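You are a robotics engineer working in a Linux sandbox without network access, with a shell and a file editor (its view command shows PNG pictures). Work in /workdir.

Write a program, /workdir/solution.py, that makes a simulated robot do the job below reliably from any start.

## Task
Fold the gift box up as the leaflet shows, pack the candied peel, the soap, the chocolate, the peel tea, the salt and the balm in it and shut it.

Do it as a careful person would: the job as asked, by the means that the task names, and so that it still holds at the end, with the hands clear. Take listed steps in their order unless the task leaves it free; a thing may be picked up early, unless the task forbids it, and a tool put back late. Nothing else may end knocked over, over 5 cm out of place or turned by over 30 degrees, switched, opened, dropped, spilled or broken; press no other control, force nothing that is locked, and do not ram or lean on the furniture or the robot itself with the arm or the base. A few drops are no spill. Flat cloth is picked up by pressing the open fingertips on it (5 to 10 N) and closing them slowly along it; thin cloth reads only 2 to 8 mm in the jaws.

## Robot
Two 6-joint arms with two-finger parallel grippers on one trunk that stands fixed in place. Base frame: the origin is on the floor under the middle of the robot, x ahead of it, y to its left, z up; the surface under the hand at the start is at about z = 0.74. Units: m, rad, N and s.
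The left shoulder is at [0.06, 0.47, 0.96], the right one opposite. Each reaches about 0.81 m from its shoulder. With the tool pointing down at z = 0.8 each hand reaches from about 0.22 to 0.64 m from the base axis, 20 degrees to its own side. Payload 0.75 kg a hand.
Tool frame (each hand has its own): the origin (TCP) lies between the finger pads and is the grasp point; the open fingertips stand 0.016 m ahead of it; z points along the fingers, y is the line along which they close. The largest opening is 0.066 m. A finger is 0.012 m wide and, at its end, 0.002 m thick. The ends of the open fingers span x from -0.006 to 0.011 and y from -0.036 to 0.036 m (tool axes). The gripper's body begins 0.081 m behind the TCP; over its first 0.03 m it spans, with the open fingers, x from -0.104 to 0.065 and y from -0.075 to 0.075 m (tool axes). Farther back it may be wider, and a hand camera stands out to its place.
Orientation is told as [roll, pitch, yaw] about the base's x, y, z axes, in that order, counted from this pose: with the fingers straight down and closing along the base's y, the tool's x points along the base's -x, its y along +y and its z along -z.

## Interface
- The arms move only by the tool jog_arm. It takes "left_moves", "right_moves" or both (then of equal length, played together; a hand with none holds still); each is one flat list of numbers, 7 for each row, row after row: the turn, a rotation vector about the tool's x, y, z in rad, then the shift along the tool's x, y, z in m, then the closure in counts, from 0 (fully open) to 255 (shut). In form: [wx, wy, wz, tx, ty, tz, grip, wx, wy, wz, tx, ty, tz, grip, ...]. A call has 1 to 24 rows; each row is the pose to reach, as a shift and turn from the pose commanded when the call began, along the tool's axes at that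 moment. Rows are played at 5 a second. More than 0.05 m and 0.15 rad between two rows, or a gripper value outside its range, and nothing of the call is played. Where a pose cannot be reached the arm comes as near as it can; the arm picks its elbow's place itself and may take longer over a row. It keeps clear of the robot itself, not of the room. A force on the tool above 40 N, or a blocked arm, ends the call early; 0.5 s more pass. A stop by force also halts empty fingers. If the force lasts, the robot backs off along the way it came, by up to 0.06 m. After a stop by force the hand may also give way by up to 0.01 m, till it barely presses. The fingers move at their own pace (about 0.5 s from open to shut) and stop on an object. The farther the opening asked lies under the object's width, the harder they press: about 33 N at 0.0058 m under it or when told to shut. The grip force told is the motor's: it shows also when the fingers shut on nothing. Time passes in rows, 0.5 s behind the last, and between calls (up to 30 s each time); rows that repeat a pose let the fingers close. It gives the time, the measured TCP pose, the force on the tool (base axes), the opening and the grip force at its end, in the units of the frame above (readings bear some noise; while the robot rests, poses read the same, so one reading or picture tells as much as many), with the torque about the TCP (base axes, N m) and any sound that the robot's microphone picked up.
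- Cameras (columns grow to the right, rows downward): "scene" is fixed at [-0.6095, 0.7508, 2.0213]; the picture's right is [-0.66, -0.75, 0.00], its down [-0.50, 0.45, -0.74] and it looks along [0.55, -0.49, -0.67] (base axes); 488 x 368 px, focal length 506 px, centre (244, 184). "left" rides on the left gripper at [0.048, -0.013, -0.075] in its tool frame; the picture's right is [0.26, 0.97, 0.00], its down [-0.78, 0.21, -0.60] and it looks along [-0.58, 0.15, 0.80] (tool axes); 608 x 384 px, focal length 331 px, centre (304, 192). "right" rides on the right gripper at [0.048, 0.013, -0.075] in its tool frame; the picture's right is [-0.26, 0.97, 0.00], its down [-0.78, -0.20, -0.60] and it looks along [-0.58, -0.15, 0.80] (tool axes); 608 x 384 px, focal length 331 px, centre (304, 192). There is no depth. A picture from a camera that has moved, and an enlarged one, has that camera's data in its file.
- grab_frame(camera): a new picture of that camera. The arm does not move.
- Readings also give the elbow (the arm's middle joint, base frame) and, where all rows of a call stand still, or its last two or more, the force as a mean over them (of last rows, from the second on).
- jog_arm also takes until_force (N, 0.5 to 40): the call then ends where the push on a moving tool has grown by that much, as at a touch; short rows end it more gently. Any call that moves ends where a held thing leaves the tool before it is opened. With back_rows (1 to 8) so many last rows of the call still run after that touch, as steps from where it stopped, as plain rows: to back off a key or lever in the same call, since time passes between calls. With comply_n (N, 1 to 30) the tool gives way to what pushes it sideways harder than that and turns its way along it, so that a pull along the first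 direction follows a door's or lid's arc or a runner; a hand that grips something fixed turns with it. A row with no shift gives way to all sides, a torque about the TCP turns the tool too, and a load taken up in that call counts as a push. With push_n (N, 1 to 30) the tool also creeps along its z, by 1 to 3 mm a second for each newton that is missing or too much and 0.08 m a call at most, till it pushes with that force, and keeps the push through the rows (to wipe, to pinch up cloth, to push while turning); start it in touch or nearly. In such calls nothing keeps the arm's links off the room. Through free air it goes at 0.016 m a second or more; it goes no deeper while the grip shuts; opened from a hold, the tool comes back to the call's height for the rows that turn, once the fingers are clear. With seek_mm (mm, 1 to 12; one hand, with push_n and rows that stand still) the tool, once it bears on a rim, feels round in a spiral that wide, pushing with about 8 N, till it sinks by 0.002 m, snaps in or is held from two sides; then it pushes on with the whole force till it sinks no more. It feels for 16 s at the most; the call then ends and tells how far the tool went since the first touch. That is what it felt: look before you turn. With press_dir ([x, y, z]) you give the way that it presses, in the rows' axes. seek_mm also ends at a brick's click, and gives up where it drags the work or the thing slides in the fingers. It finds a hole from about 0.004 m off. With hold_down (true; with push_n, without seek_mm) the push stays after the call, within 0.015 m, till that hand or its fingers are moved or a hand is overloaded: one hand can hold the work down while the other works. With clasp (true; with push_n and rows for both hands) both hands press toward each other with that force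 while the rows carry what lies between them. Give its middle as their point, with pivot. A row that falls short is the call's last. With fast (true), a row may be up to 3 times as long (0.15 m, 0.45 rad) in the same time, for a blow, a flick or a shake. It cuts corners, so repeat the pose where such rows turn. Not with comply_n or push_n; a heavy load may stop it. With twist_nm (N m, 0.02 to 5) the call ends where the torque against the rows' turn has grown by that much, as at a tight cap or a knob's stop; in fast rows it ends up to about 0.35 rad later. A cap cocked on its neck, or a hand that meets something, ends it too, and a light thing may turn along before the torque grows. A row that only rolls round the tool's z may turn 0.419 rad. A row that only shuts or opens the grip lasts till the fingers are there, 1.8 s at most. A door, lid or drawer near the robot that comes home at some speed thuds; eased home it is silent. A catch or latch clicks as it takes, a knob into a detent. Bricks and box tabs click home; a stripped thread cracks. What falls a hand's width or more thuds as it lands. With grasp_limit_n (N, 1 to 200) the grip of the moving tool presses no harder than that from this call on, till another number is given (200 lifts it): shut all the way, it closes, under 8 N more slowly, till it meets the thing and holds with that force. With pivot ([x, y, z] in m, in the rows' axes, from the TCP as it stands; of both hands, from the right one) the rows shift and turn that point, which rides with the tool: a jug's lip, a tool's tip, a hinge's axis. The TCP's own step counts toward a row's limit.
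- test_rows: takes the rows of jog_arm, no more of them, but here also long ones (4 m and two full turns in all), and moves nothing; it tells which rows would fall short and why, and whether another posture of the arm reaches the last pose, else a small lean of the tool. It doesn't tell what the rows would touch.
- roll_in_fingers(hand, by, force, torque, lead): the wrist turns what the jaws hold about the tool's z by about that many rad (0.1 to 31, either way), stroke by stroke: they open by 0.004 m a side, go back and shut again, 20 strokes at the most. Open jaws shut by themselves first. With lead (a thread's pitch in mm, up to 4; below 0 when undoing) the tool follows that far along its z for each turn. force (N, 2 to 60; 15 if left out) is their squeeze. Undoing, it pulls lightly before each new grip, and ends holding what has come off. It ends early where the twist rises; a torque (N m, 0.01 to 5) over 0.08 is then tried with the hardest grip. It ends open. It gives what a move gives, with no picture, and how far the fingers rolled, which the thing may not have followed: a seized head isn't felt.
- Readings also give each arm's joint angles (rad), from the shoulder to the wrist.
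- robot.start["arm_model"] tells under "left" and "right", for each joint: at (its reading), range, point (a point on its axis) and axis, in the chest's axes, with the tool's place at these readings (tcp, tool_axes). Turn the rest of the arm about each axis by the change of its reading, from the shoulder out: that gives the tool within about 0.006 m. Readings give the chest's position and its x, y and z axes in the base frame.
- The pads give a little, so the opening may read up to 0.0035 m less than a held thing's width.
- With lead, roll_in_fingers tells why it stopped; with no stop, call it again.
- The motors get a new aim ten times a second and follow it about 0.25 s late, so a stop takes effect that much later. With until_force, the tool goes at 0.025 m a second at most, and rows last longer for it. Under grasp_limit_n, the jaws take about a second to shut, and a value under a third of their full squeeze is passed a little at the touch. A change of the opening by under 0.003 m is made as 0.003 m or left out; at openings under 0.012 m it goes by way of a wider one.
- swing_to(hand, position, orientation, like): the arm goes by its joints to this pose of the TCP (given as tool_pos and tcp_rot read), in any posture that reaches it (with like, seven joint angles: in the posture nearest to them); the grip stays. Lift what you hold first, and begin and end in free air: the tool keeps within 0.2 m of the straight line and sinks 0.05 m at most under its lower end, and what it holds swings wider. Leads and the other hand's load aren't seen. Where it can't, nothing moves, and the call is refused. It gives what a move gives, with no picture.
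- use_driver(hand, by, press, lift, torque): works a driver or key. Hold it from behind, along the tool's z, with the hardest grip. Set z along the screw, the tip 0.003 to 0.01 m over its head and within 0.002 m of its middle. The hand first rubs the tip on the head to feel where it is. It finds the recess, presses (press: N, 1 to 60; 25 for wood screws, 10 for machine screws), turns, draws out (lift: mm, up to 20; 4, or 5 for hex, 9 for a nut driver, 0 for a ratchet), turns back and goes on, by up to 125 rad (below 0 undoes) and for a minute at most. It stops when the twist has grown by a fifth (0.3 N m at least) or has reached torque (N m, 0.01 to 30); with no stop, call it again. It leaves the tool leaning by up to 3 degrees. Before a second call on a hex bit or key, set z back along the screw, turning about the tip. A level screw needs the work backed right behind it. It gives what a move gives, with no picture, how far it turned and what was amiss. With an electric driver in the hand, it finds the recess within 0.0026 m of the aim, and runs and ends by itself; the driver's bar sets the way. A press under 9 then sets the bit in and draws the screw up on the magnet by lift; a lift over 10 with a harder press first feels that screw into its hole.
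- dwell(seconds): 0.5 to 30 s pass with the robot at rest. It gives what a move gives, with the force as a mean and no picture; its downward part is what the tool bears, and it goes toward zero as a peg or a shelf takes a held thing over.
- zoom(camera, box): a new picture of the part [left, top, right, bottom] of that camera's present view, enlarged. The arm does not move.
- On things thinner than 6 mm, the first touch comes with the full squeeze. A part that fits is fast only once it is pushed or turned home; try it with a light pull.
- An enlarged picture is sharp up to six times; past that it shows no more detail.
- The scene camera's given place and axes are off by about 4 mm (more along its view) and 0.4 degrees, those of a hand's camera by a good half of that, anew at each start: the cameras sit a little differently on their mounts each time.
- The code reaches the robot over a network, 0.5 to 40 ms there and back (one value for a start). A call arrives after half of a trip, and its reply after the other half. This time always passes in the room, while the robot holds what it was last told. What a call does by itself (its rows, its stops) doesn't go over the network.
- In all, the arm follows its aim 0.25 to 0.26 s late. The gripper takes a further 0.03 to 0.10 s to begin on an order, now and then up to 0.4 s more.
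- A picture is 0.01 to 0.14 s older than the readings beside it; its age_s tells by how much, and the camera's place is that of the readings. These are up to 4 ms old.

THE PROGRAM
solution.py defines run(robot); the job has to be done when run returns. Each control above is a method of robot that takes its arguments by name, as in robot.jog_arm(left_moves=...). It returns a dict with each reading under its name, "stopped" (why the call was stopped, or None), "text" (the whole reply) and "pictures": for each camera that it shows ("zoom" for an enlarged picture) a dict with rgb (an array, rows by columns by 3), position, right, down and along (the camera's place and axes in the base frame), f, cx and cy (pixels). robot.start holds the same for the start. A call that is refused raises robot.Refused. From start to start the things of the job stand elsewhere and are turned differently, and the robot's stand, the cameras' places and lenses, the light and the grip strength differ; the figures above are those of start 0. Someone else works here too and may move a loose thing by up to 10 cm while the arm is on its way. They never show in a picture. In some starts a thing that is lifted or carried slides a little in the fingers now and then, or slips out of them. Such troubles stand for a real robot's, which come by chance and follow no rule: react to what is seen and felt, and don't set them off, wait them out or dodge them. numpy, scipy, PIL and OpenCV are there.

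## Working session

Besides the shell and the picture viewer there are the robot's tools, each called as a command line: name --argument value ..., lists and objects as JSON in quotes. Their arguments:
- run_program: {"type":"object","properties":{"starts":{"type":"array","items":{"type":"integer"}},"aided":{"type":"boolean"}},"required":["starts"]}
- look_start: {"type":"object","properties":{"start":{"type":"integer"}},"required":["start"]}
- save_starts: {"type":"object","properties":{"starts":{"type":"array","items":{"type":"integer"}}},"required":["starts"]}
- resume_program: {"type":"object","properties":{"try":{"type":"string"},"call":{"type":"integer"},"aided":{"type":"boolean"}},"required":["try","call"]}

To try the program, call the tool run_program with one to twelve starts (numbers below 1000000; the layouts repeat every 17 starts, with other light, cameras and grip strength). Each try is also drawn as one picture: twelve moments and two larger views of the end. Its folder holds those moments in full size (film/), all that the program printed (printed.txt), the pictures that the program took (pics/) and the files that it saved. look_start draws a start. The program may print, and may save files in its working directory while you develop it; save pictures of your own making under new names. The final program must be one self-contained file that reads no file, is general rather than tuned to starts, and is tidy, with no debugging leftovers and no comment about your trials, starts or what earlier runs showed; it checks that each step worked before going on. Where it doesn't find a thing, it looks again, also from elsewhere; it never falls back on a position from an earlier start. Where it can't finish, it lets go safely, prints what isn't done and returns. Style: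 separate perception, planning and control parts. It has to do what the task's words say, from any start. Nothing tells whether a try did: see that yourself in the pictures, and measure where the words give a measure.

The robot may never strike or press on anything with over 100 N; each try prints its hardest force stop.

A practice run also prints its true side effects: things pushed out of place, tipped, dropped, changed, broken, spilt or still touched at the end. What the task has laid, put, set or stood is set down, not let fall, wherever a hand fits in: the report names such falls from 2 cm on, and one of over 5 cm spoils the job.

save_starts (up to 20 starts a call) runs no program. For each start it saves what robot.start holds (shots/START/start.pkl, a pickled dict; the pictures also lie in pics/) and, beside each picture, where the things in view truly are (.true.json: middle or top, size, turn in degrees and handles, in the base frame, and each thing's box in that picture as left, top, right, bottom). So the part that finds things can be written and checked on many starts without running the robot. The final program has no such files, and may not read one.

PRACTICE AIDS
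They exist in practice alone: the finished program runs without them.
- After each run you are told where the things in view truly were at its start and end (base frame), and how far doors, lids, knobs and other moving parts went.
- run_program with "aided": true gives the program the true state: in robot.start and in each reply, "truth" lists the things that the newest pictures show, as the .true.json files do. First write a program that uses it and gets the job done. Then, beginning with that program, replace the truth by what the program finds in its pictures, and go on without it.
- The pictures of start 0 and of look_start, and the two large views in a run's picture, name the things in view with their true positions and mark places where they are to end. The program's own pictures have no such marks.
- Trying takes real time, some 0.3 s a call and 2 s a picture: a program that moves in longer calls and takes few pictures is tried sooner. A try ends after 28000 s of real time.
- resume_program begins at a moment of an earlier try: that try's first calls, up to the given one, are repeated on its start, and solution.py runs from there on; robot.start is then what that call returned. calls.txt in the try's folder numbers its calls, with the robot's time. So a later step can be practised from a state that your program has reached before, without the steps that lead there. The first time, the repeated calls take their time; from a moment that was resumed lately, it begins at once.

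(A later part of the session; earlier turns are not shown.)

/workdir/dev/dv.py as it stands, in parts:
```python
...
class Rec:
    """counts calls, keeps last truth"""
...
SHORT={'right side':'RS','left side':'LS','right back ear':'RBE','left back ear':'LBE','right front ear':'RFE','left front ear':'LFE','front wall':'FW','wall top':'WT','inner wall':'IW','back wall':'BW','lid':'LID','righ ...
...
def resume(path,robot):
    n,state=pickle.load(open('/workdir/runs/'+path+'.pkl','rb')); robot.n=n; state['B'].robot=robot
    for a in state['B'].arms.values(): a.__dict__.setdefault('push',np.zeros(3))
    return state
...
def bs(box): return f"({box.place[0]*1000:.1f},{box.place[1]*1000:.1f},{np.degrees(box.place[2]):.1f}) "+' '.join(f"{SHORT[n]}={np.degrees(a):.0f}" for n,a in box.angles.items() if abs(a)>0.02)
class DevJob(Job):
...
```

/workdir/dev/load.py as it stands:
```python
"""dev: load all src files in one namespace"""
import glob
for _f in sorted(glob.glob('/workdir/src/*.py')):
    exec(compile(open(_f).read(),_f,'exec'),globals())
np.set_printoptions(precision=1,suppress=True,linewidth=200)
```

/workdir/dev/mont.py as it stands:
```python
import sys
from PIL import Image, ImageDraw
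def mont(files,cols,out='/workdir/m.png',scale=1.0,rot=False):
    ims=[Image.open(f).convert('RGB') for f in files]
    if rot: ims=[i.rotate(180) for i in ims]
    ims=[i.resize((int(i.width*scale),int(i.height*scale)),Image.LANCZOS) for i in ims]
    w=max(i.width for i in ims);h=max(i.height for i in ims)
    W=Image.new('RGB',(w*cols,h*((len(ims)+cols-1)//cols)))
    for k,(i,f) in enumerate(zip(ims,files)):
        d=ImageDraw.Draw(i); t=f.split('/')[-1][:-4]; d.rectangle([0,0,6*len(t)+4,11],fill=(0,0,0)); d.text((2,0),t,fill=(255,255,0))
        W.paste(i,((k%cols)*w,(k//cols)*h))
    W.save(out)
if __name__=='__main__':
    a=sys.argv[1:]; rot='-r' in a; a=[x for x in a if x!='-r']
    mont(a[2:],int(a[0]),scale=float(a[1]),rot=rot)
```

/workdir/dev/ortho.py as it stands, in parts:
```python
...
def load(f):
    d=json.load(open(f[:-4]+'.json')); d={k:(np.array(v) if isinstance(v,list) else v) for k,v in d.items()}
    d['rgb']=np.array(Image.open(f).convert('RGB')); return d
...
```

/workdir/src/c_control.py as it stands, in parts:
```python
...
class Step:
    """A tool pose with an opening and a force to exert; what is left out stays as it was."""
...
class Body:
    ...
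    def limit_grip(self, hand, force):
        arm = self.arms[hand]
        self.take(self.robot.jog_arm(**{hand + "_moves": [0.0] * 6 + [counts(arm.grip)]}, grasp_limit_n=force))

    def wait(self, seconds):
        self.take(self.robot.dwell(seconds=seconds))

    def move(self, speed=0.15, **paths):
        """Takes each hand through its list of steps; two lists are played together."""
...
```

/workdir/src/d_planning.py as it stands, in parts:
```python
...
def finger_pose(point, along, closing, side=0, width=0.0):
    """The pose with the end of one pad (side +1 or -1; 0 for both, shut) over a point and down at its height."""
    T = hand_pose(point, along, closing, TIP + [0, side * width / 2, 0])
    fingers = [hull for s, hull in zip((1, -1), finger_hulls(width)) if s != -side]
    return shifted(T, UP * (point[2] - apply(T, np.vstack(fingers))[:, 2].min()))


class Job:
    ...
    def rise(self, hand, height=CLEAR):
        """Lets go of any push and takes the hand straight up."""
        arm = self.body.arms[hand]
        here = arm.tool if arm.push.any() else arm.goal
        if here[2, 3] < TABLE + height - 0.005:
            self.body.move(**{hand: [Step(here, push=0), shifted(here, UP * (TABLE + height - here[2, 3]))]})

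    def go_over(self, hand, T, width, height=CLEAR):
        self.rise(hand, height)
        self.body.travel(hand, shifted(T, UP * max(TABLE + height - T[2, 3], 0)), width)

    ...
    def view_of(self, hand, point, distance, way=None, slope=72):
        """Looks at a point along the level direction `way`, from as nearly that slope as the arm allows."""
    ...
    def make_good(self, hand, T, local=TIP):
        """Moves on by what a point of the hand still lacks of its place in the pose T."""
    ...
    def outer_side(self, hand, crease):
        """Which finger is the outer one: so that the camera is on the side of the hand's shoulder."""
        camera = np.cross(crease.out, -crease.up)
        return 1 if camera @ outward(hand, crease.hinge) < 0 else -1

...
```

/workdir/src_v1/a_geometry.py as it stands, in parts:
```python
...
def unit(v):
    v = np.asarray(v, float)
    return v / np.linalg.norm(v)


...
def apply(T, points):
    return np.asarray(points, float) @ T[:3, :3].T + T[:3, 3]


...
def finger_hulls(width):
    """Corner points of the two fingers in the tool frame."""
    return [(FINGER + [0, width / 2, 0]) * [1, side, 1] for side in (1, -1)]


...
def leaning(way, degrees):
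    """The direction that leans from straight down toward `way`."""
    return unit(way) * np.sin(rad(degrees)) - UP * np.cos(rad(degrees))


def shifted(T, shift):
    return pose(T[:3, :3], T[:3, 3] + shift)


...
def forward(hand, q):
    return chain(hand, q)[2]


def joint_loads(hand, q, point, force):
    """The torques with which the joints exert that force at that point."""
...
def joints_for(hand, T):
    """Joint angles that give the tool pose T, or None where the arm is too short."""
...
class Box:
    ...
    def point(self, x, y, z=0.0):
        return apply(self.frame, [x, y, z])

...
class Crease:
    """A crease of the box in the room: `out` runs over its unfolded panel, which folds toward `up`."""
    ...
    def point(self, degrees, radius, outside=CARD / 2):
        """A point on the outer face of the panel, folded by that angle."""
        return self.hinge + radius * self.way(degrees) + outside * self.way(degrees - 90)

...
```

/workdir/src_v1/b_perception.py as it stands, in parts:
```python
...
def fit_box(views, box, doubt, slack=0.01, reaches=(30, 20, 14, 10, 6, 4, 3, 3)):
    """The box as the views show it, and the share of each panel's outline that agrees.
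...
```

resume_program --try "008_start11" --call 36 --aided true

```text
start 11: the program ran to its end; ended at 197 s after 92 calls; force stops 2, the hardest at 45 N; side effects: none; picture: runs/021_start11/film.png
truly, at the start (base frame, m): gift box middle [0.399, 0.06, 0.741], turned 14.0 degrees; candied peel middle [0.353, -0.23, 0.749], turned -71.0 degrees; gift box inside top [0.398, 0.061, 0.743], turned 14.0 degrees; soap middle [0.479, -0.242, 0.749], turned -123.0 degrees; chocolate middle [0.572, -0.156, 0.748], turned -77.0 degrees; peel tea middle [0.299, -0.372, 0.749], turned -97.0 degrees; salt middle [0.419, -0.365, 0.749], turned -114.0 degrees; balm middle [0.607, -0.331, 0.748], turned -76.0 degrees; gift box left side middle [0.278, 0.029, 0.741], turned to 0.0 degrees (shut 90.0, open 0.0); gift box left front ear middle [0.305, -0.075, 0.741], turned to -0.0 degrees (shut 90.0, open 0.0); gift box left back ear middle [0.252, 0.133, 0.741], turned to 0.0 degrees (shut 90.0, open 0.0); gift box front wall middle [0.426, -0.046, 0.741], turned to -0.0 degrees (shut 90.0, open 0.0); gift box wall top middle [0.433, -0.076, 0.741], turned to -0.0 degrees (shut 90.0, open 0.0); gift box back wall middle [0.372, 0.166, 0.741], turned to -0.0 degrees (shut 90.0, open 0.0); gift box inner wall middle [0.441, -0.106, 0.741], turned to -0.0 degrees (shut 90.0, open 0.0); gift box left lid wing middle [0.236, 0.242, 0.741], turned to 0.0 degrees (shut 90.0, open 0.0)
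truly, at the end (base frame, m): gift box middle [0.455, 0.07, 0.742], turned 10.0 degrees; candied peel middle [0.353, -0.23, 0.749], turned -71.0 degrees; gift box inside top [0.454, 0.071, 0.743], turned 10.0 degrees; soap middle [0.479, -0.242, 0.749], turned -123.0 degrees; chocolate middle [0.572, -0.156, 0.748], turned -77.0 degrees; peel tea middle [0.299, -0.372, 0.749], turned -97.0 degrees; salt middle [0.419, -0.365, 0.749], turned -114.0 degrees; balm middle [0.607, -0.331, 0.748], turned -76.0 degrees; gift box left back ear middle [0.33, 0.156, 0.767], turned to 0.0 degrees (shut 90.0, open 0.0); gift box left lid wing middle [0.305, 0.263, 0.746], turned to 11.9 degrees (shut 90.0, open 0.0); gift box lid middle [0.416, 0.279, 0.741], turned to 0.0 degrees (shut 90.0, open 0.0); gift box back wall middle [0.435, 0.177, 0.742], turned to -0.0 degrees (shut 90.0, open 0.0); gift box lid flap middle [0.398, 0.377, 0.742], turned to 0.1 degrees (shut 90.0, open 0.0); gift box right lid wing middle [0.527, 0.303, 0.742], turned to 0.0 degrees (shut 90.0, open 0.0); gift box left side middle [0.349, 0.05, 0.767], turned to 67.0 degrees (shut 90.0, open 0.0); gift box right back ear middle [0.557, 0.198, 0.742], turned to 0.0 degrees (shut 90.0, open 0.0)
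truly, parts that move: gift box left side turns from 90 (shut) to 0 (open) degrees: 0 at the start, 0 to 116.5 on the way, 67 at the end; gift box left front ear turns from 90 (shut) to 0 (open) degrees: -0 at the start, -0 to -0 on the way, 0 at the end; gift box left back ear turns from 90 (shut) to 0 (open) degrees: 0 at the start, 0 to 0 on the way, 0 at the end; gift box front wall turns from 90 (shut) to 0 (open) degrees: -0 at the start, -0 to 0.2 on the way, 0.2 at the end; gift box wall top turns from 90 (shut) to 0 (open) degrees: -0 at the start, -0 to -0 on the way, 0 at the end; gift box back wall turns from 90 (shut) to 0 (open) degrees: -0 at the start, -0 to -0 on the way, -0 at the end; gift box inner wall turns from 90 (shut) to 0 (open) degrees: -0 at the start, -0 to -0 on the way, -0 at the end; gift box left lid wing turns from 90 (shut) to 0 (open) degrees: 0 at the start, 0 to 49.4 on the way, 11.9 at the end
41] y13 t0 LS=44
[60] left side lifted 27: (432.8,72.6,13.7)  | box [0.432, 0.074, 0.742] y13 t0 LS=22
[65]   touch: w=61.3 F=[-3.3  3.3 17.9] err=[-2.1  1.4 -2.5] | box [0.432, 0.074, 0.741] y13 t0 LS=21
[68]   held 80 gap 50.7: w=51.2 F=[-12.1   6.4  26.4] err=[-2.2  1.2 -3.4] | box [0.433, 0.073, 0.741] y13 t0 LS=74
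[70] left side lifted 47: (432.8,72.6,13.7)  | box [0.435, 0.073, 0.742] y13 t0 LS=42
[75]   touch: w=55.6 F=[ 0.2  1.3 18.7] err=[ 1.   2.  -2.4] | box [0.44, 0.075, 0.741] y14 t0 LS=41
[77]   rolled: w=32.3 F=[-10.7   5.   22.9] err=[-0.3  1.8 -4.8] | box [0.44, 0.075, 0.741] y14 t0 LS=99
[81]   held 139 gap 19.7: w=17.2 F=[-11.7   5.5  27.6] err=[-0.4  1.2 -3.8] | box [0.441, 0.074, 0.741] y14 t0 LS=116
[83] left side folded: (432.8,72.6,13.7) LS=82 | box [0.445, 0.074, 0.742] y14 t0 LS=67
   share 0.97 {'LS': np.float64(0.5)}
[87] seen: (445.3,71.6,13.7) LS=69 | box [0.445, 0.074, 0.742] y14 t0 LS=67
[93]   touch: w=57.8 F=[-4.6  5.  21.3] err=[-0.   2.2 -2. ] | box [0.445, 0.074, 0.742] y14 t0 LS=67
[96]   held 53 gap 55.8: w=50.4 F=[-12.9   3.2  28.5] err=[ 0.2  2.5 -5.1] | box [0.445, 0.074, 0.742] y14 t0 LS=67 LW=2
[98] left lid wing lifted 31: (445.3,71.6,13.7) LS=69 | box [0.447, 0.073, 0.742] y14 t0 LS=67 LW=2
[103]   touch: w=64.0 F=[-7.4  3.7 21. ] err=[-3.4  0.8 -2.1] | box [0.447, 0.073, 0.742] y14 t0 LS=67 LW=2
  STOP 104 stopped in row 12 (left hand): the force on the tool passed its limit at 40 N (the readings are from after the stop); the commanded pose is now the measured one
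[106]   held 98 gap 40.3: w=57.1 F=[ 3.6 -2.   2.8] err=[-0.7 -0.1 -0.7] | box [0.446, 0.071, 0.742] y13 t0 LS=67 LW=49
[108] left lid wing lifted 58: (445.3,71.6,13.7) LS=69 | box [0.447, 0.071, 0.742] y12 t0 LS=67 LW=24
  STOP 115 stopped in row 1 (left hand): the force on the tool passed its limit at 45 N (the readings are from after the stop); the commanded pose is now the measured one
[116]   touch: w=63.4 F=[ 0.1 -1.3  5. ] err=[-0.6 -0.2 -0.3] | box [0.442, 0.075, 0.744] y12 t1 LS=67 LW=1
[118]   rolled: w=33.6 F=[-6.2  4.2  3.2] err=[ 3.6 -3.   3.9] | box [0.449, 0.07, 0.742] y11 t0 LS=67 LW=12
[122]   held 155 gap 17.5: w=15.3 F=[-11.2   3.   23.2] err=[ 2.5  1.  -3.4] | box [0.449, 0.07, 0.742] y11 t0 LS=67 LW=12
[124] left lid wing folded: (445.3,71.6,13.7) LS=69 LW=91 | box [0.455, 0.07, 0.742] y10 t0 LS=67 LW=12
   share 0.79 {'LW': np.float64(0.06)}
[128] seen: (455.1,67.4,10.4) LS=69 LW=94 | box [0.455, 0.07, 0.742] y10 t0 LS=67 LW=12
```

```bash
cd /workdir && head -14 runs/021_start11/printed.txt; ls runs/021_start11/pics | head -50; cd runs/021_start11/pics; python3 /workdir/dev/mont.py 3 0.7 $(ls *left.png | tail -16 | head -12) && mv m.png /workdir/m.png 2>/dev/null; ls -la /workdir/m.png
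```

```text
[43] dragged: (422.6,80.1,-0.1)  | box [0.432, 0.074, 0.741] y14 t0 
   share 0.98 {}
[47] seen: (432.8,72.6,13.7)  | box [0.432, 0.074, 0.742] y14 t0 
CKPT drag 47
[55]   touch: w=60.1 F=[-3.3  3.5 18.7] err=[-1.3  1.6 -2.5] | box [0.431, 0.074, 0.741] y14 t0 
[58]   held 46 gap 58.5: w=56.7 F=[-8.6  3.9 23.9] err=[-1.8  1.6 -4.4] | box [0.432, 0.074, 0.741] y13 t0 LS=44
[60] left side lifted 27: (432.8,72.6,13.7)  | box [0.432, 0.074, 0.742] y13 t0 LS=22
[65]   touch: w=61.3 F=[-3.3  3.3 17.9] err=[-2.1  1.4 -2.5] | box [0.432, 0.074, 0.741] y13 t0 LS=21
[68]   held 80 gap 50.7: w=51.2 F=[-12.1   6.4  26.4] err=[-2.2  1.2 -3.4] | box [0.433, 0.073, 0.741] y13 t0 LS=74
[70] left side lifted 47: (432.8,72.6,13.7)  | box [0.435, 0.073, 0.742] y13 t0 LS=42
[75]   touch: w=55.6 F=[ 0.2  1.3 18.7] err=[ 1.   2.  -2.4] | box [0.44, 0.075, 0.741] y14 t0 LS=41
[77]   rolled: w=32.3 F=[-10.7   5.   22.9] err=[-0.3  1.8 -4.8] | box [0.44, 0.075, 0.741] y14 t0 LS=99
[81]   held 139 gap 19.7: w=17.2 F=[-11.7   5.5  27.6] err=[-0.4  1.2 -3.8] | box [0.441, 0.074, 0.741] y14 t0 LS=116
[83] left side folded: (432.8,72.6,13.7) LS=82 | box [0.445, 0.074, 0.742] y14 t0 LS=67
059_left.json
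059_left.png
069_left.json
069_left.png
073_left.json
073_left.png
082_left.json
082_left.png
086_left.json
086_left.png
094_left.json
094_left.png
096_left.json
096_left.png
102_left.json
102_left.png
109_left.json
109_left.png
116_left.json
116_left.png
120_left.json
120_left.png
128_left.json
128_left.png
132_left.json
132_left.png
143_left.json
143_left.png
145_left.json
145_left.png
150_left.json
150_left.png
156_left.json
156_left.png
-rw-r--r-- 1 agent agent 1598868 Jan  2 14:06 /workdir/m.png
```

View /workdir/m.png

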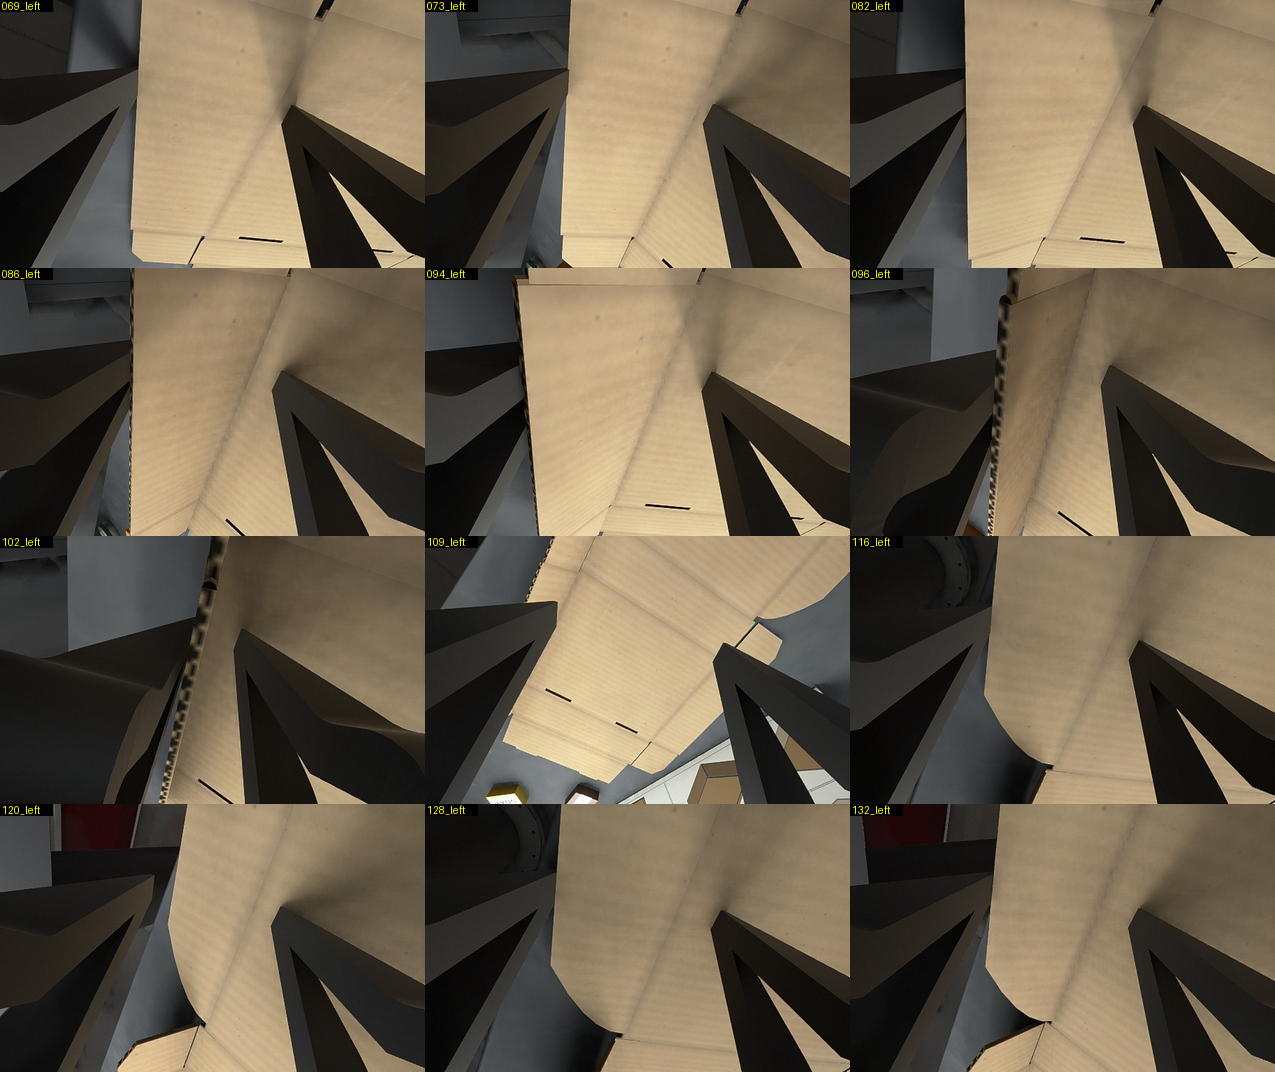

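```bash
cd /workdir
cat > solution.py <<'E'
import sys; sys.path.insert(0,'/workdir/dev')
from dv import *
def trial(J,name,at,depth,sway,limit,lead,push,start=-2.4,back=None):
    hand='left'; B=J.body; arm=B.arms[hand]; r=B.robot
    crease=Crease(J.box,name,at); side=J.outer_side(hand,crease); back=back or OPEN-0.006-depth
    pin=crease.hinge-back*crease.out+CARD/2*crease.up
    def rolled(d,gap): return finger_pose(pin,unit(-crease.way(d+90)+sway),side*crease.way(d),-side,gap)
    def gapat(d): return depth*np.cos(np.arcsin(back*np.sin(rad(d))/depth))+back*np.cos(rad(d))
    w0=min(OPEN,depth+back+0.006)
    T=rolled(start,w0); J.go_over(hand,T,w0); B.limit_grip(hand,limit)
    B.move(left=[shifted(T,0.01*UP)]); J.make_good(hand,shifted(T,0.01*UP))
    B.move(speed=0.03,left=[shifted(arm.goal,-0.01*UP),Step(push=-push/2*UP),Step(push=-push*UP)])
    out=[]
    def ang():
        r.grab_frame(camera='left'); d={t['name']:t for t in r.truth}; t=d.get('gift box '+name)
        return t['now'] if t else np.nan
    def rec(d): out.append(f"{ang():.0f}/{(arm.width-gapat(d))*1000:.1f}/{B.reply['left_gripper_force']:.0f}/{np.linalg.norm(arm.force):.0f}")
    B.move(speed=0.02,left=[Step(rolled(start,gapat(0)),gapat(0)-0.002)]+[Step(width=gapat(0)-lead)]*4); rec(0)
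    for a0,a1 in ((0,20),(20,42)):
        B.move(speed=0.04,left=[Step(rolled(a,gapat(a)),gapat(a)-lead) for a in np.linspace(a0,a1,3)]); rec(a1)
    B.wait(1.5); rec(42)
    B.move(speed=0.04,left=[Step(push=0),Step(shifted(rolled(42,OPEN),0.004*UP),OPEN)])
    print(SHORT[name],(limit,lead*1000,push,start),' '.join(out),flush=True)
    P=finger_pose(crease.point(0,depth*0.55,-CARD/2),-UP,side*crease.out)
    B.move(left=[shifted(rolled(30,OPEN),0.05*UP),Step(shifted(P,0.05*UP),0)])
    B.move(speed=0.05,left=[P,Step(push=-6*UP)]); B.wait(8); J.rise(hand)
def run(robot):
    robot=Rec(robot); S=resume('021_start11/drag',robot); B=S['B']; J=DevJob(B,S['box'])
    panels=[('left lid wing',0.018,0.047,np.zeros(3)),('lid flap',0,0.0462,np.zeros(3)),('right lid wing',0.018,0.047,J.box.way(0,0.15))]
    V=[(7,.006,18),(11,.014,14),(11,.014,8),(5,.014,10),(20,.014,12),(11,.006,12)]
    for k,v in enumerate(V):
        for p in panels:
            view=J.view_of('left',J.box.point(0,0.15),0.28); J.box,ag=fit_box([view],J.box,{q[0]:5 for q in panels},0.01)
            print(f"{np.degrees(J.box.angles[p[0]]):3.0f}",end=' ')
            trial(J,*p,*v)
E
```

```text
(no output)
```

resume_program --try "021_start11" --call 47 --aided true

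```text
start 11: the program ran to its end; ended at 679 s after 386 calls; force stops 0; side effects: none; picture: runs/022_start11/film.png
truly, at the start (base frame, m): gift box middle [0.399, 0.06, 0.741], turned 14.0 degrees; candied peel middle [0.353, -0.23, 0.749], turned -71.0 degrees; gift box inside top [0.398, 0.061, 0.743], turned 14.0 degrees; soap middle [0.479, -0.242, 0.749], turned -123.0 degrees; chocolate middle [0.572, -0.156, 0.748], turned -77.0 degrees; peel tea middle [0.299, -0.372, 0.749], turned -97.0 degrees; salt middle [0.419, -0.365, 0.749], turned -114.0 degrees; balm middle [0.607, -0.331, 0.748], turned -76.0 degrees; gift box left side middle [0.278, 0.029, 0.741], turned to 0.0 degrees (shut 90.0, open 0.0); gift box left front ear middle [0.305, -0.075, 0.741], turned to -0.0 degrees (shut 90.0, open 0.0); gift box left back ear middle [0.252, 0.133, 0.741], turned to 0.0 degrees (shut 90.0, open 0.0); gift box front wall middle [0.426, -0.046, 0.741], turned to -0.0 degrees (shut 90.0, open 0.0); gift box wall top middle [0.433, -0.076, 0.741], turned to -0.0 degrees (shut 90.0, open 0.0); gift box back wall middle [0.372, 0.166, 0.741], turned to -0.0 degrees (shut 90.0, open 0.0); gift box inner wall middle [0.441, -0.106, 0.741], turned to -0.0 degrees (shut 90.0, open 0.0); gift box left lid wing middle [0.236, 0.242, 0.741], turned to 0.0 degrees (shut 90.0, open 0.0)
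truly, at the end (base frame, m): gift box middle [0.453, -0.004, 0.742], turned 18.0 degrees; candied peel middle [0.353, -0.23, 0.749], turned -71.0 degrees; gift box inside top [0.453, -0.002, 0.743], turned 18.0 degrees; soap middle [0.479, -0.242, 0.749], turned -123.0 degrees; chocolate middle [0.581, -0.203, 0.748], turned -74.0 degrees; peel tea middle [0.299, -0.372, 0.749], turned -97.0 degrees; salt middle [0.419, -0.365, 0.749], turned -114.0 degrees; balm middle [0.607, -0.331, 0.748], turned -76.0 degrees; gift box right lid wing middle [0.495, 0.238, 0.741], turned to -0.0 degrees (shut 90.0, open 0.0); gift box right back ear middle [0.538, 0.137, 0.742], turned to 0.0 degrees (shut 90.0, open 0.0); gift box lid middle [0.388, 0.199, 0.741], turned to 0.0 degrees (shut 90.0, open 0.0); gift box lid flap middle [0.358, 0.294, 0.746], turned to 10.5 degrees (shut 90.0, open 0.0); gift box back wall middle [0.42, 0.1, 0.742], turned to -0.0 degrees (shut 90.0, open 0.0); gift box right side middle [0.572, 0.035, 0.742], turned to 0.0 degrees (shut 90.0, open 0.0); gift box left lid wing middle [0.279, 0.168, 0.745], turned to 10.3 degrees (shut 90.0, open 0.0); gift box left back ear middle [0.302, 0.061, 0.742], turned to 0.0 degrees (shut 90.0, open 0.0)
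truly, parts that move: gift box left side turns from 90 (shut) to 0 (open) degrees: 0 at the start, 0 to 0.3 on the way, 0.3 at the end; gift box left front ear turns from 90 (shut) to 0 (open) degrees: -0 at the start, -0 to 0.2 on the way, 0.1 at the end; gift box left back ear turns from 90 (shut) to 0 (open) degrees: 0 at the start, 0 to 0 on the way, 0 at the end; gift box front wall turns from 90 (shut) to 0 (open) degrees: -0 at the start, -0 to 0.1 on the way, -0 at the end; gift box wall top turns from 90 (shut) to 0 (open) degrees: -0 at the start, -0 to -0 on the way, 0 at the end; gift box back wall turns from 90 (shut) to 0 (open) degrees: -0 at the start, -0.1 to 0.1 on the way, -0 at the end; gift box inner wall turns from 90 (shut) to 0 (open) degrees: -0 at the start, -0 to -0 on the way, 0 at the end; gift box left lid wing turns from 90 (shut) to 0 (open) degrees: 0 at the start, 0 to 59.9 on the way, 10.3 at the end
 -2 LW (7, 6.0, 18, -2.4) 0/-1.2/7/21 1/-4.8/0/20 1/-10.2/0/28 1/-10.2/0/27
 -1 FLAP (7, 6.0, 18, -2.4) 0/-1.2/6/22 28/-2.0/6/25 20/-7.8/0/29 20/-9.5/0/29
 -1 RW (7, 6.0, 18, -2.4) 0/0.7/6/11 0/-6.1/0/12 0/-8.8/0/21 0/-8.5/0/22
 -4 LW (11, 14.0, 14, -2.4) 2/-2.2/10/19 26/-10.1/7/15 10/-16.1/0/14 10/-16.1/0/15
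  8 FLAP (11, 14.0, 14, -2.4) 9/-2.9/12/18 32/-11.2/3/17 52/-12.0/7/20 52/-12.0/7/19
 -1 RW (11, 14.0, 14, -2.4) 0/-12.5/4/9 0/-14.1/0/10 0/-15.9/0/13 0/-15.9/0/14
 -1 LW (11, 14.0, 8, -2.4) 7/-10.0/8/14 10/-13.6/0/7 10/-13.6/0/7 10/-13.6/0/8
  8 FLAP (11, 14.0, 8, -2.4) 10/-1.4/9/12 24/-13.8/0/8 15/-14.1/0/11 15/-14.1/0/11
 -1 RW (11, 14.0, 8, -2.4) 1/-13.2/2/10 1/-13.0/0/9 1/-14.4/0/6 1/-14.4/0/7
 -1 LW (5, 14.0, 10, -2.4) 7/-1.8/6/14 33/-3.8/4/11 58/-4.8/3/17 59/-4.8/3/16
  7 FLAP (5, 14.0, 10, -2.4) 9/-2.7/5/7 31/-11.9/2/11 48/-11.8/7/14 48/-11.8/6/12
 -1 RW (5, 14.0, 10, -2.4) 0/-0.2/4/11 1/-14.3/0/10 1/-15.3/0/10 1/-15.1/0/9
  1 LW (20, 14.0, 12, -2.4) 11/-8.6/12/15 33/-11.5/3/11 51/-12.3/7/14 51/-12.3/7/13
  8 FLAP (20, 14.0, 12, -2.4) 10/-10.2/9/15 34/-11.0/4/14 52/-12.0/7/16 52/-12.0/6/16
 -1 RW (20, 14.0, 12, -2.4) 0/-12.3/5/13 0/-14.1/0/10 0/-15.5/0/11 0/-15.5/0/12
  2 LW (11, 6.0, 12, -2.4) 10/-3.1/7/10 36/-4.8/1/11 60/-5.8/1/16 60/-5.8/1/16
  8 FLAP (11, 6.0, 12, -2.4) 10/-3.7/5/13 37/-4.9/3/17 62/-5.3/2/20 62/-5.3/2/19
 -1 RW (11, 6.0, 12, -2.4) 0/-5.4/2/5 0/-5.4/0/11 0/-7.3/0/13 0/-7.1/0/14
```

```bash
cd /workdir
cat > solution.py <<'E'
import sys; sys.path.insert(0,'/workdir/dev')
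from dv import *
def setup(J,name,at,depth,sway,w0):
    crease=Crease(J.box,name,at); side=J.outer_side('left',crease)
    foot=crease.hinge+(depth+0.004)*crease.out-CARD/2*crease.up
    pin=foot-w0*crease.out+CARD*crease.up
    def rolled(d,gap=w0,inward=0):
        along,closing=unit(-crease.way(d+90)+sway),side*crease.way(d)
        if d<-2.3: return finger_pose(foot,along,closing,side,gap)
        return finger_pose(pin+(w0-gap)*crease.out,along,closing,-side,gap)
    def state():
        arm=J.body.arms['left']; T=arm.tool; h=finger_hulls(arm.width); z=[apply(T,x)[:,2].min()-TABLE for x in (h if side==1 else h[::-1])]
        return np.degrees(np.arcsin(side*T[2,1])),z[0]*1000,z[1]*1000
    return crease,rolled,state
def sweep(J,name,at,depth,sway):
    B=J.body; arm=B.arms['left']; w0=min(OPEN,depth+0.017); crease,rolled,state=setup(J,name,at,depth,sway,w0)
    T=rolled(-8); J.go_over('left',T,w0); B.move(left=[shifted(T,0.01*UP)]); J.make_good('left',shifted(T,0.01*UP))
    o=[f"air {state()[0]:.1f}"]
    B.move(speed=0.03,left=[shifted(arm.goal,-0.01*UP),Step(push=-7*UP),Step(push=-14*UP)])
    for d in (-8,-6,-4,-2.4,0,2,4):
        B.move(speed=0.03,left=[rolled(d)]); s=state(); o.append(f"{d}:{s[0]:.1f}({s[1]:.1f},{s[2]:.1f}){arm.force[2]:.0f}")
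    print(SHORT[name],' '.join(o)); J.rise('left')
def trial(J,name,at,depth,sway,limit,push,a0,a1,lead):
    B=J.body; arm=B.arms['left']; r=B.robot; w0=min(OPEN,depth+0.018); crease,rolled,state=setup(J,name,at,depth,sway,w0)
    T=rolled(a0); J.go_over('left',T,w0); B.limit_grip('left',limit); B.move(left=[shifted(T,0.01*UP)]); J.make_good('left',shifted(T,0.01*UP))
    B.move(speed=0.03,left=[shifted(arm.goal,-0.01*UP),Step(push=-push/2*UP),Step(push=-push*UP)])
    g=w0-0.004
    st=[Step(rolled(a,w0-0.004*min(1,2*t)),w0-0.003-(0.001+lead)*t) for t,a in zip(np.linspace(0,1,10),np.linspace(a0,a1,10))]
    B.move(speed=0.02,left=st); w1=arm.width; f1=B.reply['left_gripper_force']
    B.move(speed=0.03,left=[rolled(11,g)])
    r.grab_frame(camera='left'); d={t['name']:t for t in r.truth}; t=d.get('gift box '+name); a=t['now'] if t else np.nan
    o=f"{SHORT[name]} {a:.0f}/{(w1-g)*1000:.1f}/{f1:.0f}/{(arm.width-g)*1000:.1f}"
    B.move(speed=0.04,left=[Step(push=0),Step(shifted(rolled(11,g),0.004*UP),OPEN)]); J.rise('left'); return o
def run(robot):
    robot=Rec(robot); S=resume('021_start11/drag',robot); B=S['B']; J=DevJob(B,S['box'])
    panels=[('left lid wing',0.018,0.047,np.zeros(3)),('lid flap',0,0.0462,np.zeros(3)),('right lid wing',0.018,0.047,J.box.way(0,0.15)),('left side',0.04,0.0547,np.zeros(3)),('right side',0.06,0.0547,J.box.way(0,-0.25))]
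    def see():
        view=J.view_of('left',J.box.point(0,0.12),0.28); J.box,ag=fit_box([view],J.box,{},0.01)
    for p in panels: see(); sweep(J,*p)
    for v in [(6,14,-8,3,0.006),(10,14,-8,3,0.005),(6,14,-6,0,0.006)]:
        o=[]
        for p in panels: see(); o.append(trial(J,*p,*v))
        print(v,' | '.join(o),bs(J.box))
E
```

```text
(no output)
```

resume_program --try "021_start11" --call 47 --aided true

```text
start 11: the program ran to its end; ended at 402 s after 306 calls; force stops 0; side effects: none; picture: runs/023_start11/film.png
truly, at the start (base frame, m): gift box middle [0.399, 0.06, 0.741], turned 14.0 degrees; candied peel middle [0.353, -0.23, 0.749], turned -71.0 degrees; gift box inside top [0.398, 0.061, 0.743], turned 14.0 degrees; soap middle [0.479, -0.242, 0.749], turned -123.0 degrees; chocolate middle [0.572, -0.156, 0.748], turned -77.0 degrees; peel tea middle [0.299, -0.372, 0.749], turned -97.0 degrees; salt middle [0.419, -0.365, 0.749], turned -114.0 degrees; balm middle [0.607, -0.331, 0.748], turned -76.0 degrees; gift box left side middle [0.278, 0.029, 0.741], turned to 0.0 degrees (shut 90.0, open 0.0); gift box left front ear middle [0.305, -0.075, 0.741], turned to -0.0 degrees (shut 90.0, open 0.0); gift box left back ear middle [0.252, 0.133, 0.741], turned to 0.0 degrees (shut 90.0, open 0.0); gift box front wall middle [0.426, -0.046, 0.741], turned to -0.0 degrees (shut 90.0, open 0.0); gift box wall top middle [0.433, -0.076, 0.741], turned to -0.0 degrees (shut 90.0, open 0.0); gift box back wall middle [0.372, 0.166, 0.741], turned to -0.0 degrees (shut 90.0, open 0.0); gift box inner wall middle [0.441, -0.106, 0.741], turned to -0.0 degrees (shut 90.0, open 0.0); gift box left lid wing middle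 [0.236, 0.242, 0.741], turned to 0.0 degrees (shut 90.0, open 0.0)
truly, at the end (base frame, m): gift box middle [0.429, 0.067, 0.742], turned 14.0 degrees; candied peel middle [0.353, -0.23, 0.749], turned -71.0 degrees; gift box inside top [0.428, 0.069, 0.743], turned 14.0 degrees; soap middle [0.479, -0.242, 0.749], turned -123.0 degrees; chocolate middle [0.572, -0.156, 0.748], turned -77.0 degrees; peel tea middle [0.299, -0.372, 0.749], turned -97.0 degrees; salt middle [0.419, -0.365, 0.749], turned -114.0 degrees; balm middle [0.607, -0.331, 0.748], turned -76.0 degrees; gift box right side middle [0.549, 0.097, 0.742], turned to 0.0 degrees (shut 90.0, open 0.0); gift box right back ear middle [0.524, 0.201, 0.742], turned to 0.0 degrees (shut 90.0, open 0.0); gift box back wall middle [0.403, 0.173, 0.741], turned to -0.0 degrees (shut 90.0, open 0.0); gift box right front ear middle [0.575, -0.008, 0.742], turned to 0.0 degrees (shut 90.0, open 0.0); gift box leaflet middle [0.728, 0.028, 0.873], turned -91.0 degrees; gift box right lid wing middle [0.487, 0.305, 0.742], turned to 0.0 degrees (shut 90.0, open 0.0); gift box front wall middle [0.455, -0.039, 0.742], turned to 0.0 degrees (shut 90.0, open 0.0); gift box lid middle [0.378, 0.274, 0.741], turned to 0.0 degrees (shut 90.0, open 0.0)
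truly, parts that move: gift box left side turns from 90 (shut) to 0 (open) degrees: 0 at the start, 0 to 0 on the way, 0 at the end; gift box left front ear turns from 90 (shut) to 0 (open) degrees: -0 at the start, -0 to -0 on the way, 0 at the end; gift box left back ear turns from 90 (shut) to 0 (open) degrees: 0 at the start, 0 to 0 on the way, 0 at the end; gift box front wall turns from 90 (shut) to 0 (open) degrees: -0 at the start, -0 to -0 on the way, 0 at the end; gift box wall top turns from 90 (shut) to 0 (open) degrees: -0 at the start, -0 to -0 on the way, 0 at the end; gift box back wall turns from 90 (shut) to 0 (open) degrees: -0 at the start, -0 to -0 on the way, -0 at the end; gift box inner wall turns from 90 (shut) to 0 (open) degrees: -0 at the start, -0 to -0 on the way, 0 at the end; gift box left lid wing turns from 90 (shut) to 0 (open) degrees: 0 at the start, 0 to 0 on the way, 0 at the end
LW air -8.2 -8:-7.7(-2.5,6.6)-0 -6:-5.7(-1.0,5.8)3 -4:-3.7(-1.8,2.6)3 -2.4:-2.2(-1.7,1.0)2 0:0.2(0.9,0.7)5 2:2.1(3.5,1.0)1 4:3.9(6.0,1.3)2
FLAP air -8.7 -8:-7.7(-2.2,6.6)9 -6:-6.1(-2.2,4.8)7 -4:-3.7(-2.1,2.2)7 -2.4:-2.3(-1.7,0.9)3 0:-0.3(0.3,0.6)4 2:1.8(2.8,0.8)3 4:3.6(4.9,0.8)3
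RW air -7.5 -8:-8.5(-2.3,7.8)10 -6:-6.6(-2.2,5.6)1 -4:-4.7(-2.4,3.2)-1 -2.4:-3.3(-2.2,1.6)-1 0:-0.7(0.0,0.8)-0 2:1.0(1.8,0.5)-1 4:3.3(4.8,0.9)-2
LS air -8.6 -8:-7.6(-2.8,6.2)10 -6:-5.8(-2.7,4.2)8 -4:-3.7(-2.8,1.6)7 -2.4:-2.5(-2.6,0.4)8 0:-0.1(0.3,0.4)8 2:1.5(2.1,0.3)8 4:3.7(4.8,0.3)9
RS air -7.2 -8:-7.8(-2.6,6.6)9 -6:-6.1(-2.6,4.6)3 -4:-4.2(-2.8,2.2)2 -2.4:-2.5(-2.6,0.4)3 0:-0.3(-0.1,0.2)2 2:1.4(1.9,0.2)2 4:3.3(4.2,0.3)2
(6, 14, -8, 3, 0.006) LW 0/-7.0/0/-7.0 | FLAP 0/-6.6/0/-6.6 | RW 0/-4.7/0/-4.7 | LS 0/-5.3/0/-5.3 | RS 0/-5.7/0/-5.7 (432.7,66.4,14.0) 
(10, 14, -8, 3, 0.005) LW 0/-4.1/0/-4.1 | FLAP 0/-6.2/0/-6.2 | RW 0/-4.1/0/-4.1 | LS 0/-5.1/0/-5.1 | RS 0/-5.1/0/-5.1 (429.8,65.3,13.8) 
(6, 14, -6, 0, 0.006) LW 0/-7.0/0/-7.0 | FLAP 0/-6.2/0/-6.2 | RW 0/-7.0/0/-7.0 | LS 0/-5.9/0/-5.9 | RS 0/-5.1/0/-5.1 (429.8,65.2,13.8)
```

```bash
cd /workdir && cat > solution.py <<'E'
import sys; sys.path.insert(0,'/workdir/dev')
from dv import *
def run(robot):
    robot=Rec(robot); S=resume('021_start11/drag',robot); B=S['B']; J=DevJob(B,S['box']); log=[]
    arm=B.arms['left']
    def rec(tag):
        log.append((tag,arm.aim.copy(),arm.heading.copy(),joints_for('left',arm.ordered),arm.q.copy(),arm.force.copy(),np.array(B.reply['left_ft_torque']),arm.push.copy(),arm.tool.copy(),arm.goal.copy()))
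    for (x,y),al in (((-0.08,0.23),-UP),((0.08,0.23),-UP),((0.06,0.05),leaning(vec(1,-1,0),10)),((-0.08,0.05),leaning(vec(1,1,0),30))):
        T=finger_pose(J.box.point(x,y,CARD/2),al,vec(1,0,0))
        J.go_over('left',T,0); B.move(left=[shifted(T,0.01*UP)]); rec('air')
        B.move(speed=0.03,left=[T]); rec('touch')
        for f in (4,8,12,16,20,24,16,8,0):
            B.move(speed=0.03,left=[Step(push=-f*UP)]); rec('p')
        for F in ((3,0,-16),(-3,0,-16),(0,3,-16),(0,-3,-16),(0,0,0)):
            B.move(speed=0.03,left=[Step(push=vec(*F))]); rec('s')
        J.rise('left'); rec('up')
    pickle.dump(log,open('log.pkl','wb'))
E
cat > dev/an_k.py <<'E'
import sys; sys.path.insert(0,'/workdir/dev')
from dv import *
log=pickle.load(open(sys.argv[1]+'/log.pkl','rb'))
A=[];Tq=[]
for tag,aim,h,qo,q,F,M,push,tool,goal in log:
    T=forward('left',q); tau=joint_loads('left',q,T[:3,3],F)
    # torque part
    ax=[(joint_loads('left',q,T[:3,3]+e,np.cross(M,e)/2)-joint_loads('left',q,T[:3,3],np.cross(M,e)/2)) for e in np.eye(3)]
    tau=tau+sum(ax); A.append(qo-q+sag('left',q)); Tq.append(-tau)
    if len(A)<=17 or 34<len(A)<=51: print(tag,push,'F',F,'err',(tool[:3,3]-goal[:3,3])*1000,'e',A[-1]*1000,'tau',-tau)
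A=np.array(A);Tq=np.array(Tq)
for j in range(6):
    c=np.polyfit(A[:,j],Tq[:,j],1); print(j,c[0],round(c[1],2),round((Tq[:,j]-np.polyval(c,A[:,j])).std(),3))
E
```

```text
(no output)
```

resume_program --try "021_start11" --call 47

```text
start 11: the program ran to its end; ended at 120 s after 72 calls; force stops 0; side effects: none; picture: runs/024_start11/film.png
truly, at the start (base frame, m): gift box middle [0.399, 0.06, 0.741], turned 14.0 degrees; candied peel middle [0.353, -0.23, 0.749], turned -71.0 degrees; gift box inside top [0.398, 0.061, 0.743], turned 14.0 degrees; soap middle [0.479, -0.242, 0.749], turned -123.0 degrees; chocolate middle [0.572, -0.156, 0.748], turned -77.0 degrees; peel tea middle [0.299, -0.372, 0.749], turned -97.0 degrees; salt middle [0.419, -0.365, 0.749], turned -114.0 degrees; balm middle [0.607, -0.331, 0.748], turned -76.0 degrees; gift box left side middle [0.278, 0.029, 0.741], turned to 0.0 degrees (shut 90.0, open 0.0); gift box left front ear middle [0.305, -0.075, 0.741], turned to -0.0 degrees (shut 90.0, open 0.0); gift box left back ear middle [0.252, 0.133, 0.741], turned to 0.0 degrees (shut 90.0, open 0.0); gift box front wall middle [0.426, -0.046, 0.741], turned to -0.0 degrees (shut 90.0, open 0.0); gift box wall top middle [0.433, -0.076, 0.741], turned to -0.0 degrees (shut 90.0, open 0.0); gift box back wall middle [0.372, 0.166, 0.741], turned to -0.0 degrees (shut 90.0, open 0.0); gift box inner wall middle [0.441, -0.106, 0.741], turned to -0.0 degrees (shut 90.0, open 0.0); gift box left lid wing middle [0.236, 0.242, 0.741], turned to 0.0 degrees (shut 90.0, open 0.0)
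truly, at the end (base frame, m): gift box middle [0.431, 0.075, 0.742], turned 14.0 degrees; candied peel middle [0.353, -0.23, 0.749], turned -71.0 degrees; gift box inside top [0.43, 0.077, 0.743], turned 14.0 degrees; soap middle [0.479, -0.242, 0.749], turned -123.0 degrees; chocolate middle [0.572, -0.156, 0.748], turned -77.0 degrees; peel tea middle [0.299, -0.372, 0.749], turned -97.0 degrees; salt middle [0.419, -0.365, 0.749], turned -114.0 degrees; balm middle [0.607, -0.331, 0.748], turned -76.0 degrees; gift box left side middle [0.31, 0.046, 0.742], turned to 0.0 degrees (shut 90.0, open 0.0); gift box left back ear middle [0.285, 0.15, 0.742], turned to 0.0 degrees (shut 90.0, open 0.0); gift box back wall middle [0.405, 0.181, 0.741], turned to -0.0 degrees (shut 90.0, open 0.0); gift box left front ear middle [0.336, -0.059, 0.742], turned to 0.0 degrees (shut 90.0, open 0.0); gift box left lid wing middle [0.269, 0.259, 0.742], turned to 0.1 degrees (shut 90.0, open 0.0); gift box front wall middle [0.457, -0.031, 0.742], turned to 0.0 degrees (shut 90.0, open 0.0); gift box lid middle [0.38, 0.282, 0.741], turned to 0.0 degrees (shut 90.0, open 0.0); gift box wall top middle [0.464, -0.061, 0.742], turned to -0.0 degrees (shut 90.0, open 0.0)
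truly, parts that move: gift box left side turns from 90 (shut) to 0 (open) degrees: 0 at the start, 0 to 0 on the way, 0 at the end; gift box left front ear turns from 90 (shut) to 0 (open) degrees: -0 at the start, -0 to -0 on the way, 0 at the end; gift box left back ear turns from 90 (shut) to 0 (open) degrees: 0 at the start, 0 to 0 on the way, 0 at the end; gift box front wall turns from 90 (shut) to 0 (open) degrees: -0 at the start, -0 to -0 on the way, 0 at the end; gift box wall top turns from 90 (shut) to 0 (open) degrees: -0 at the start, -0 to -0 on the way, -0 at the end; gift box back wall turns from 90 (shut) to 0 (open) degrees: -0 at the start, -0 to -0 on the way, -0 at the end; gift box inner wall turns from 90 (shut) to 0 (open) degrees: -0 at the start, -0 to -0 on the way, -0 at the end; gift box left lid wing turns from 90 (shut) to 0 (open) degrees: 0 at the start, 0 to 0.1 on the way, 0.1 at the end
```

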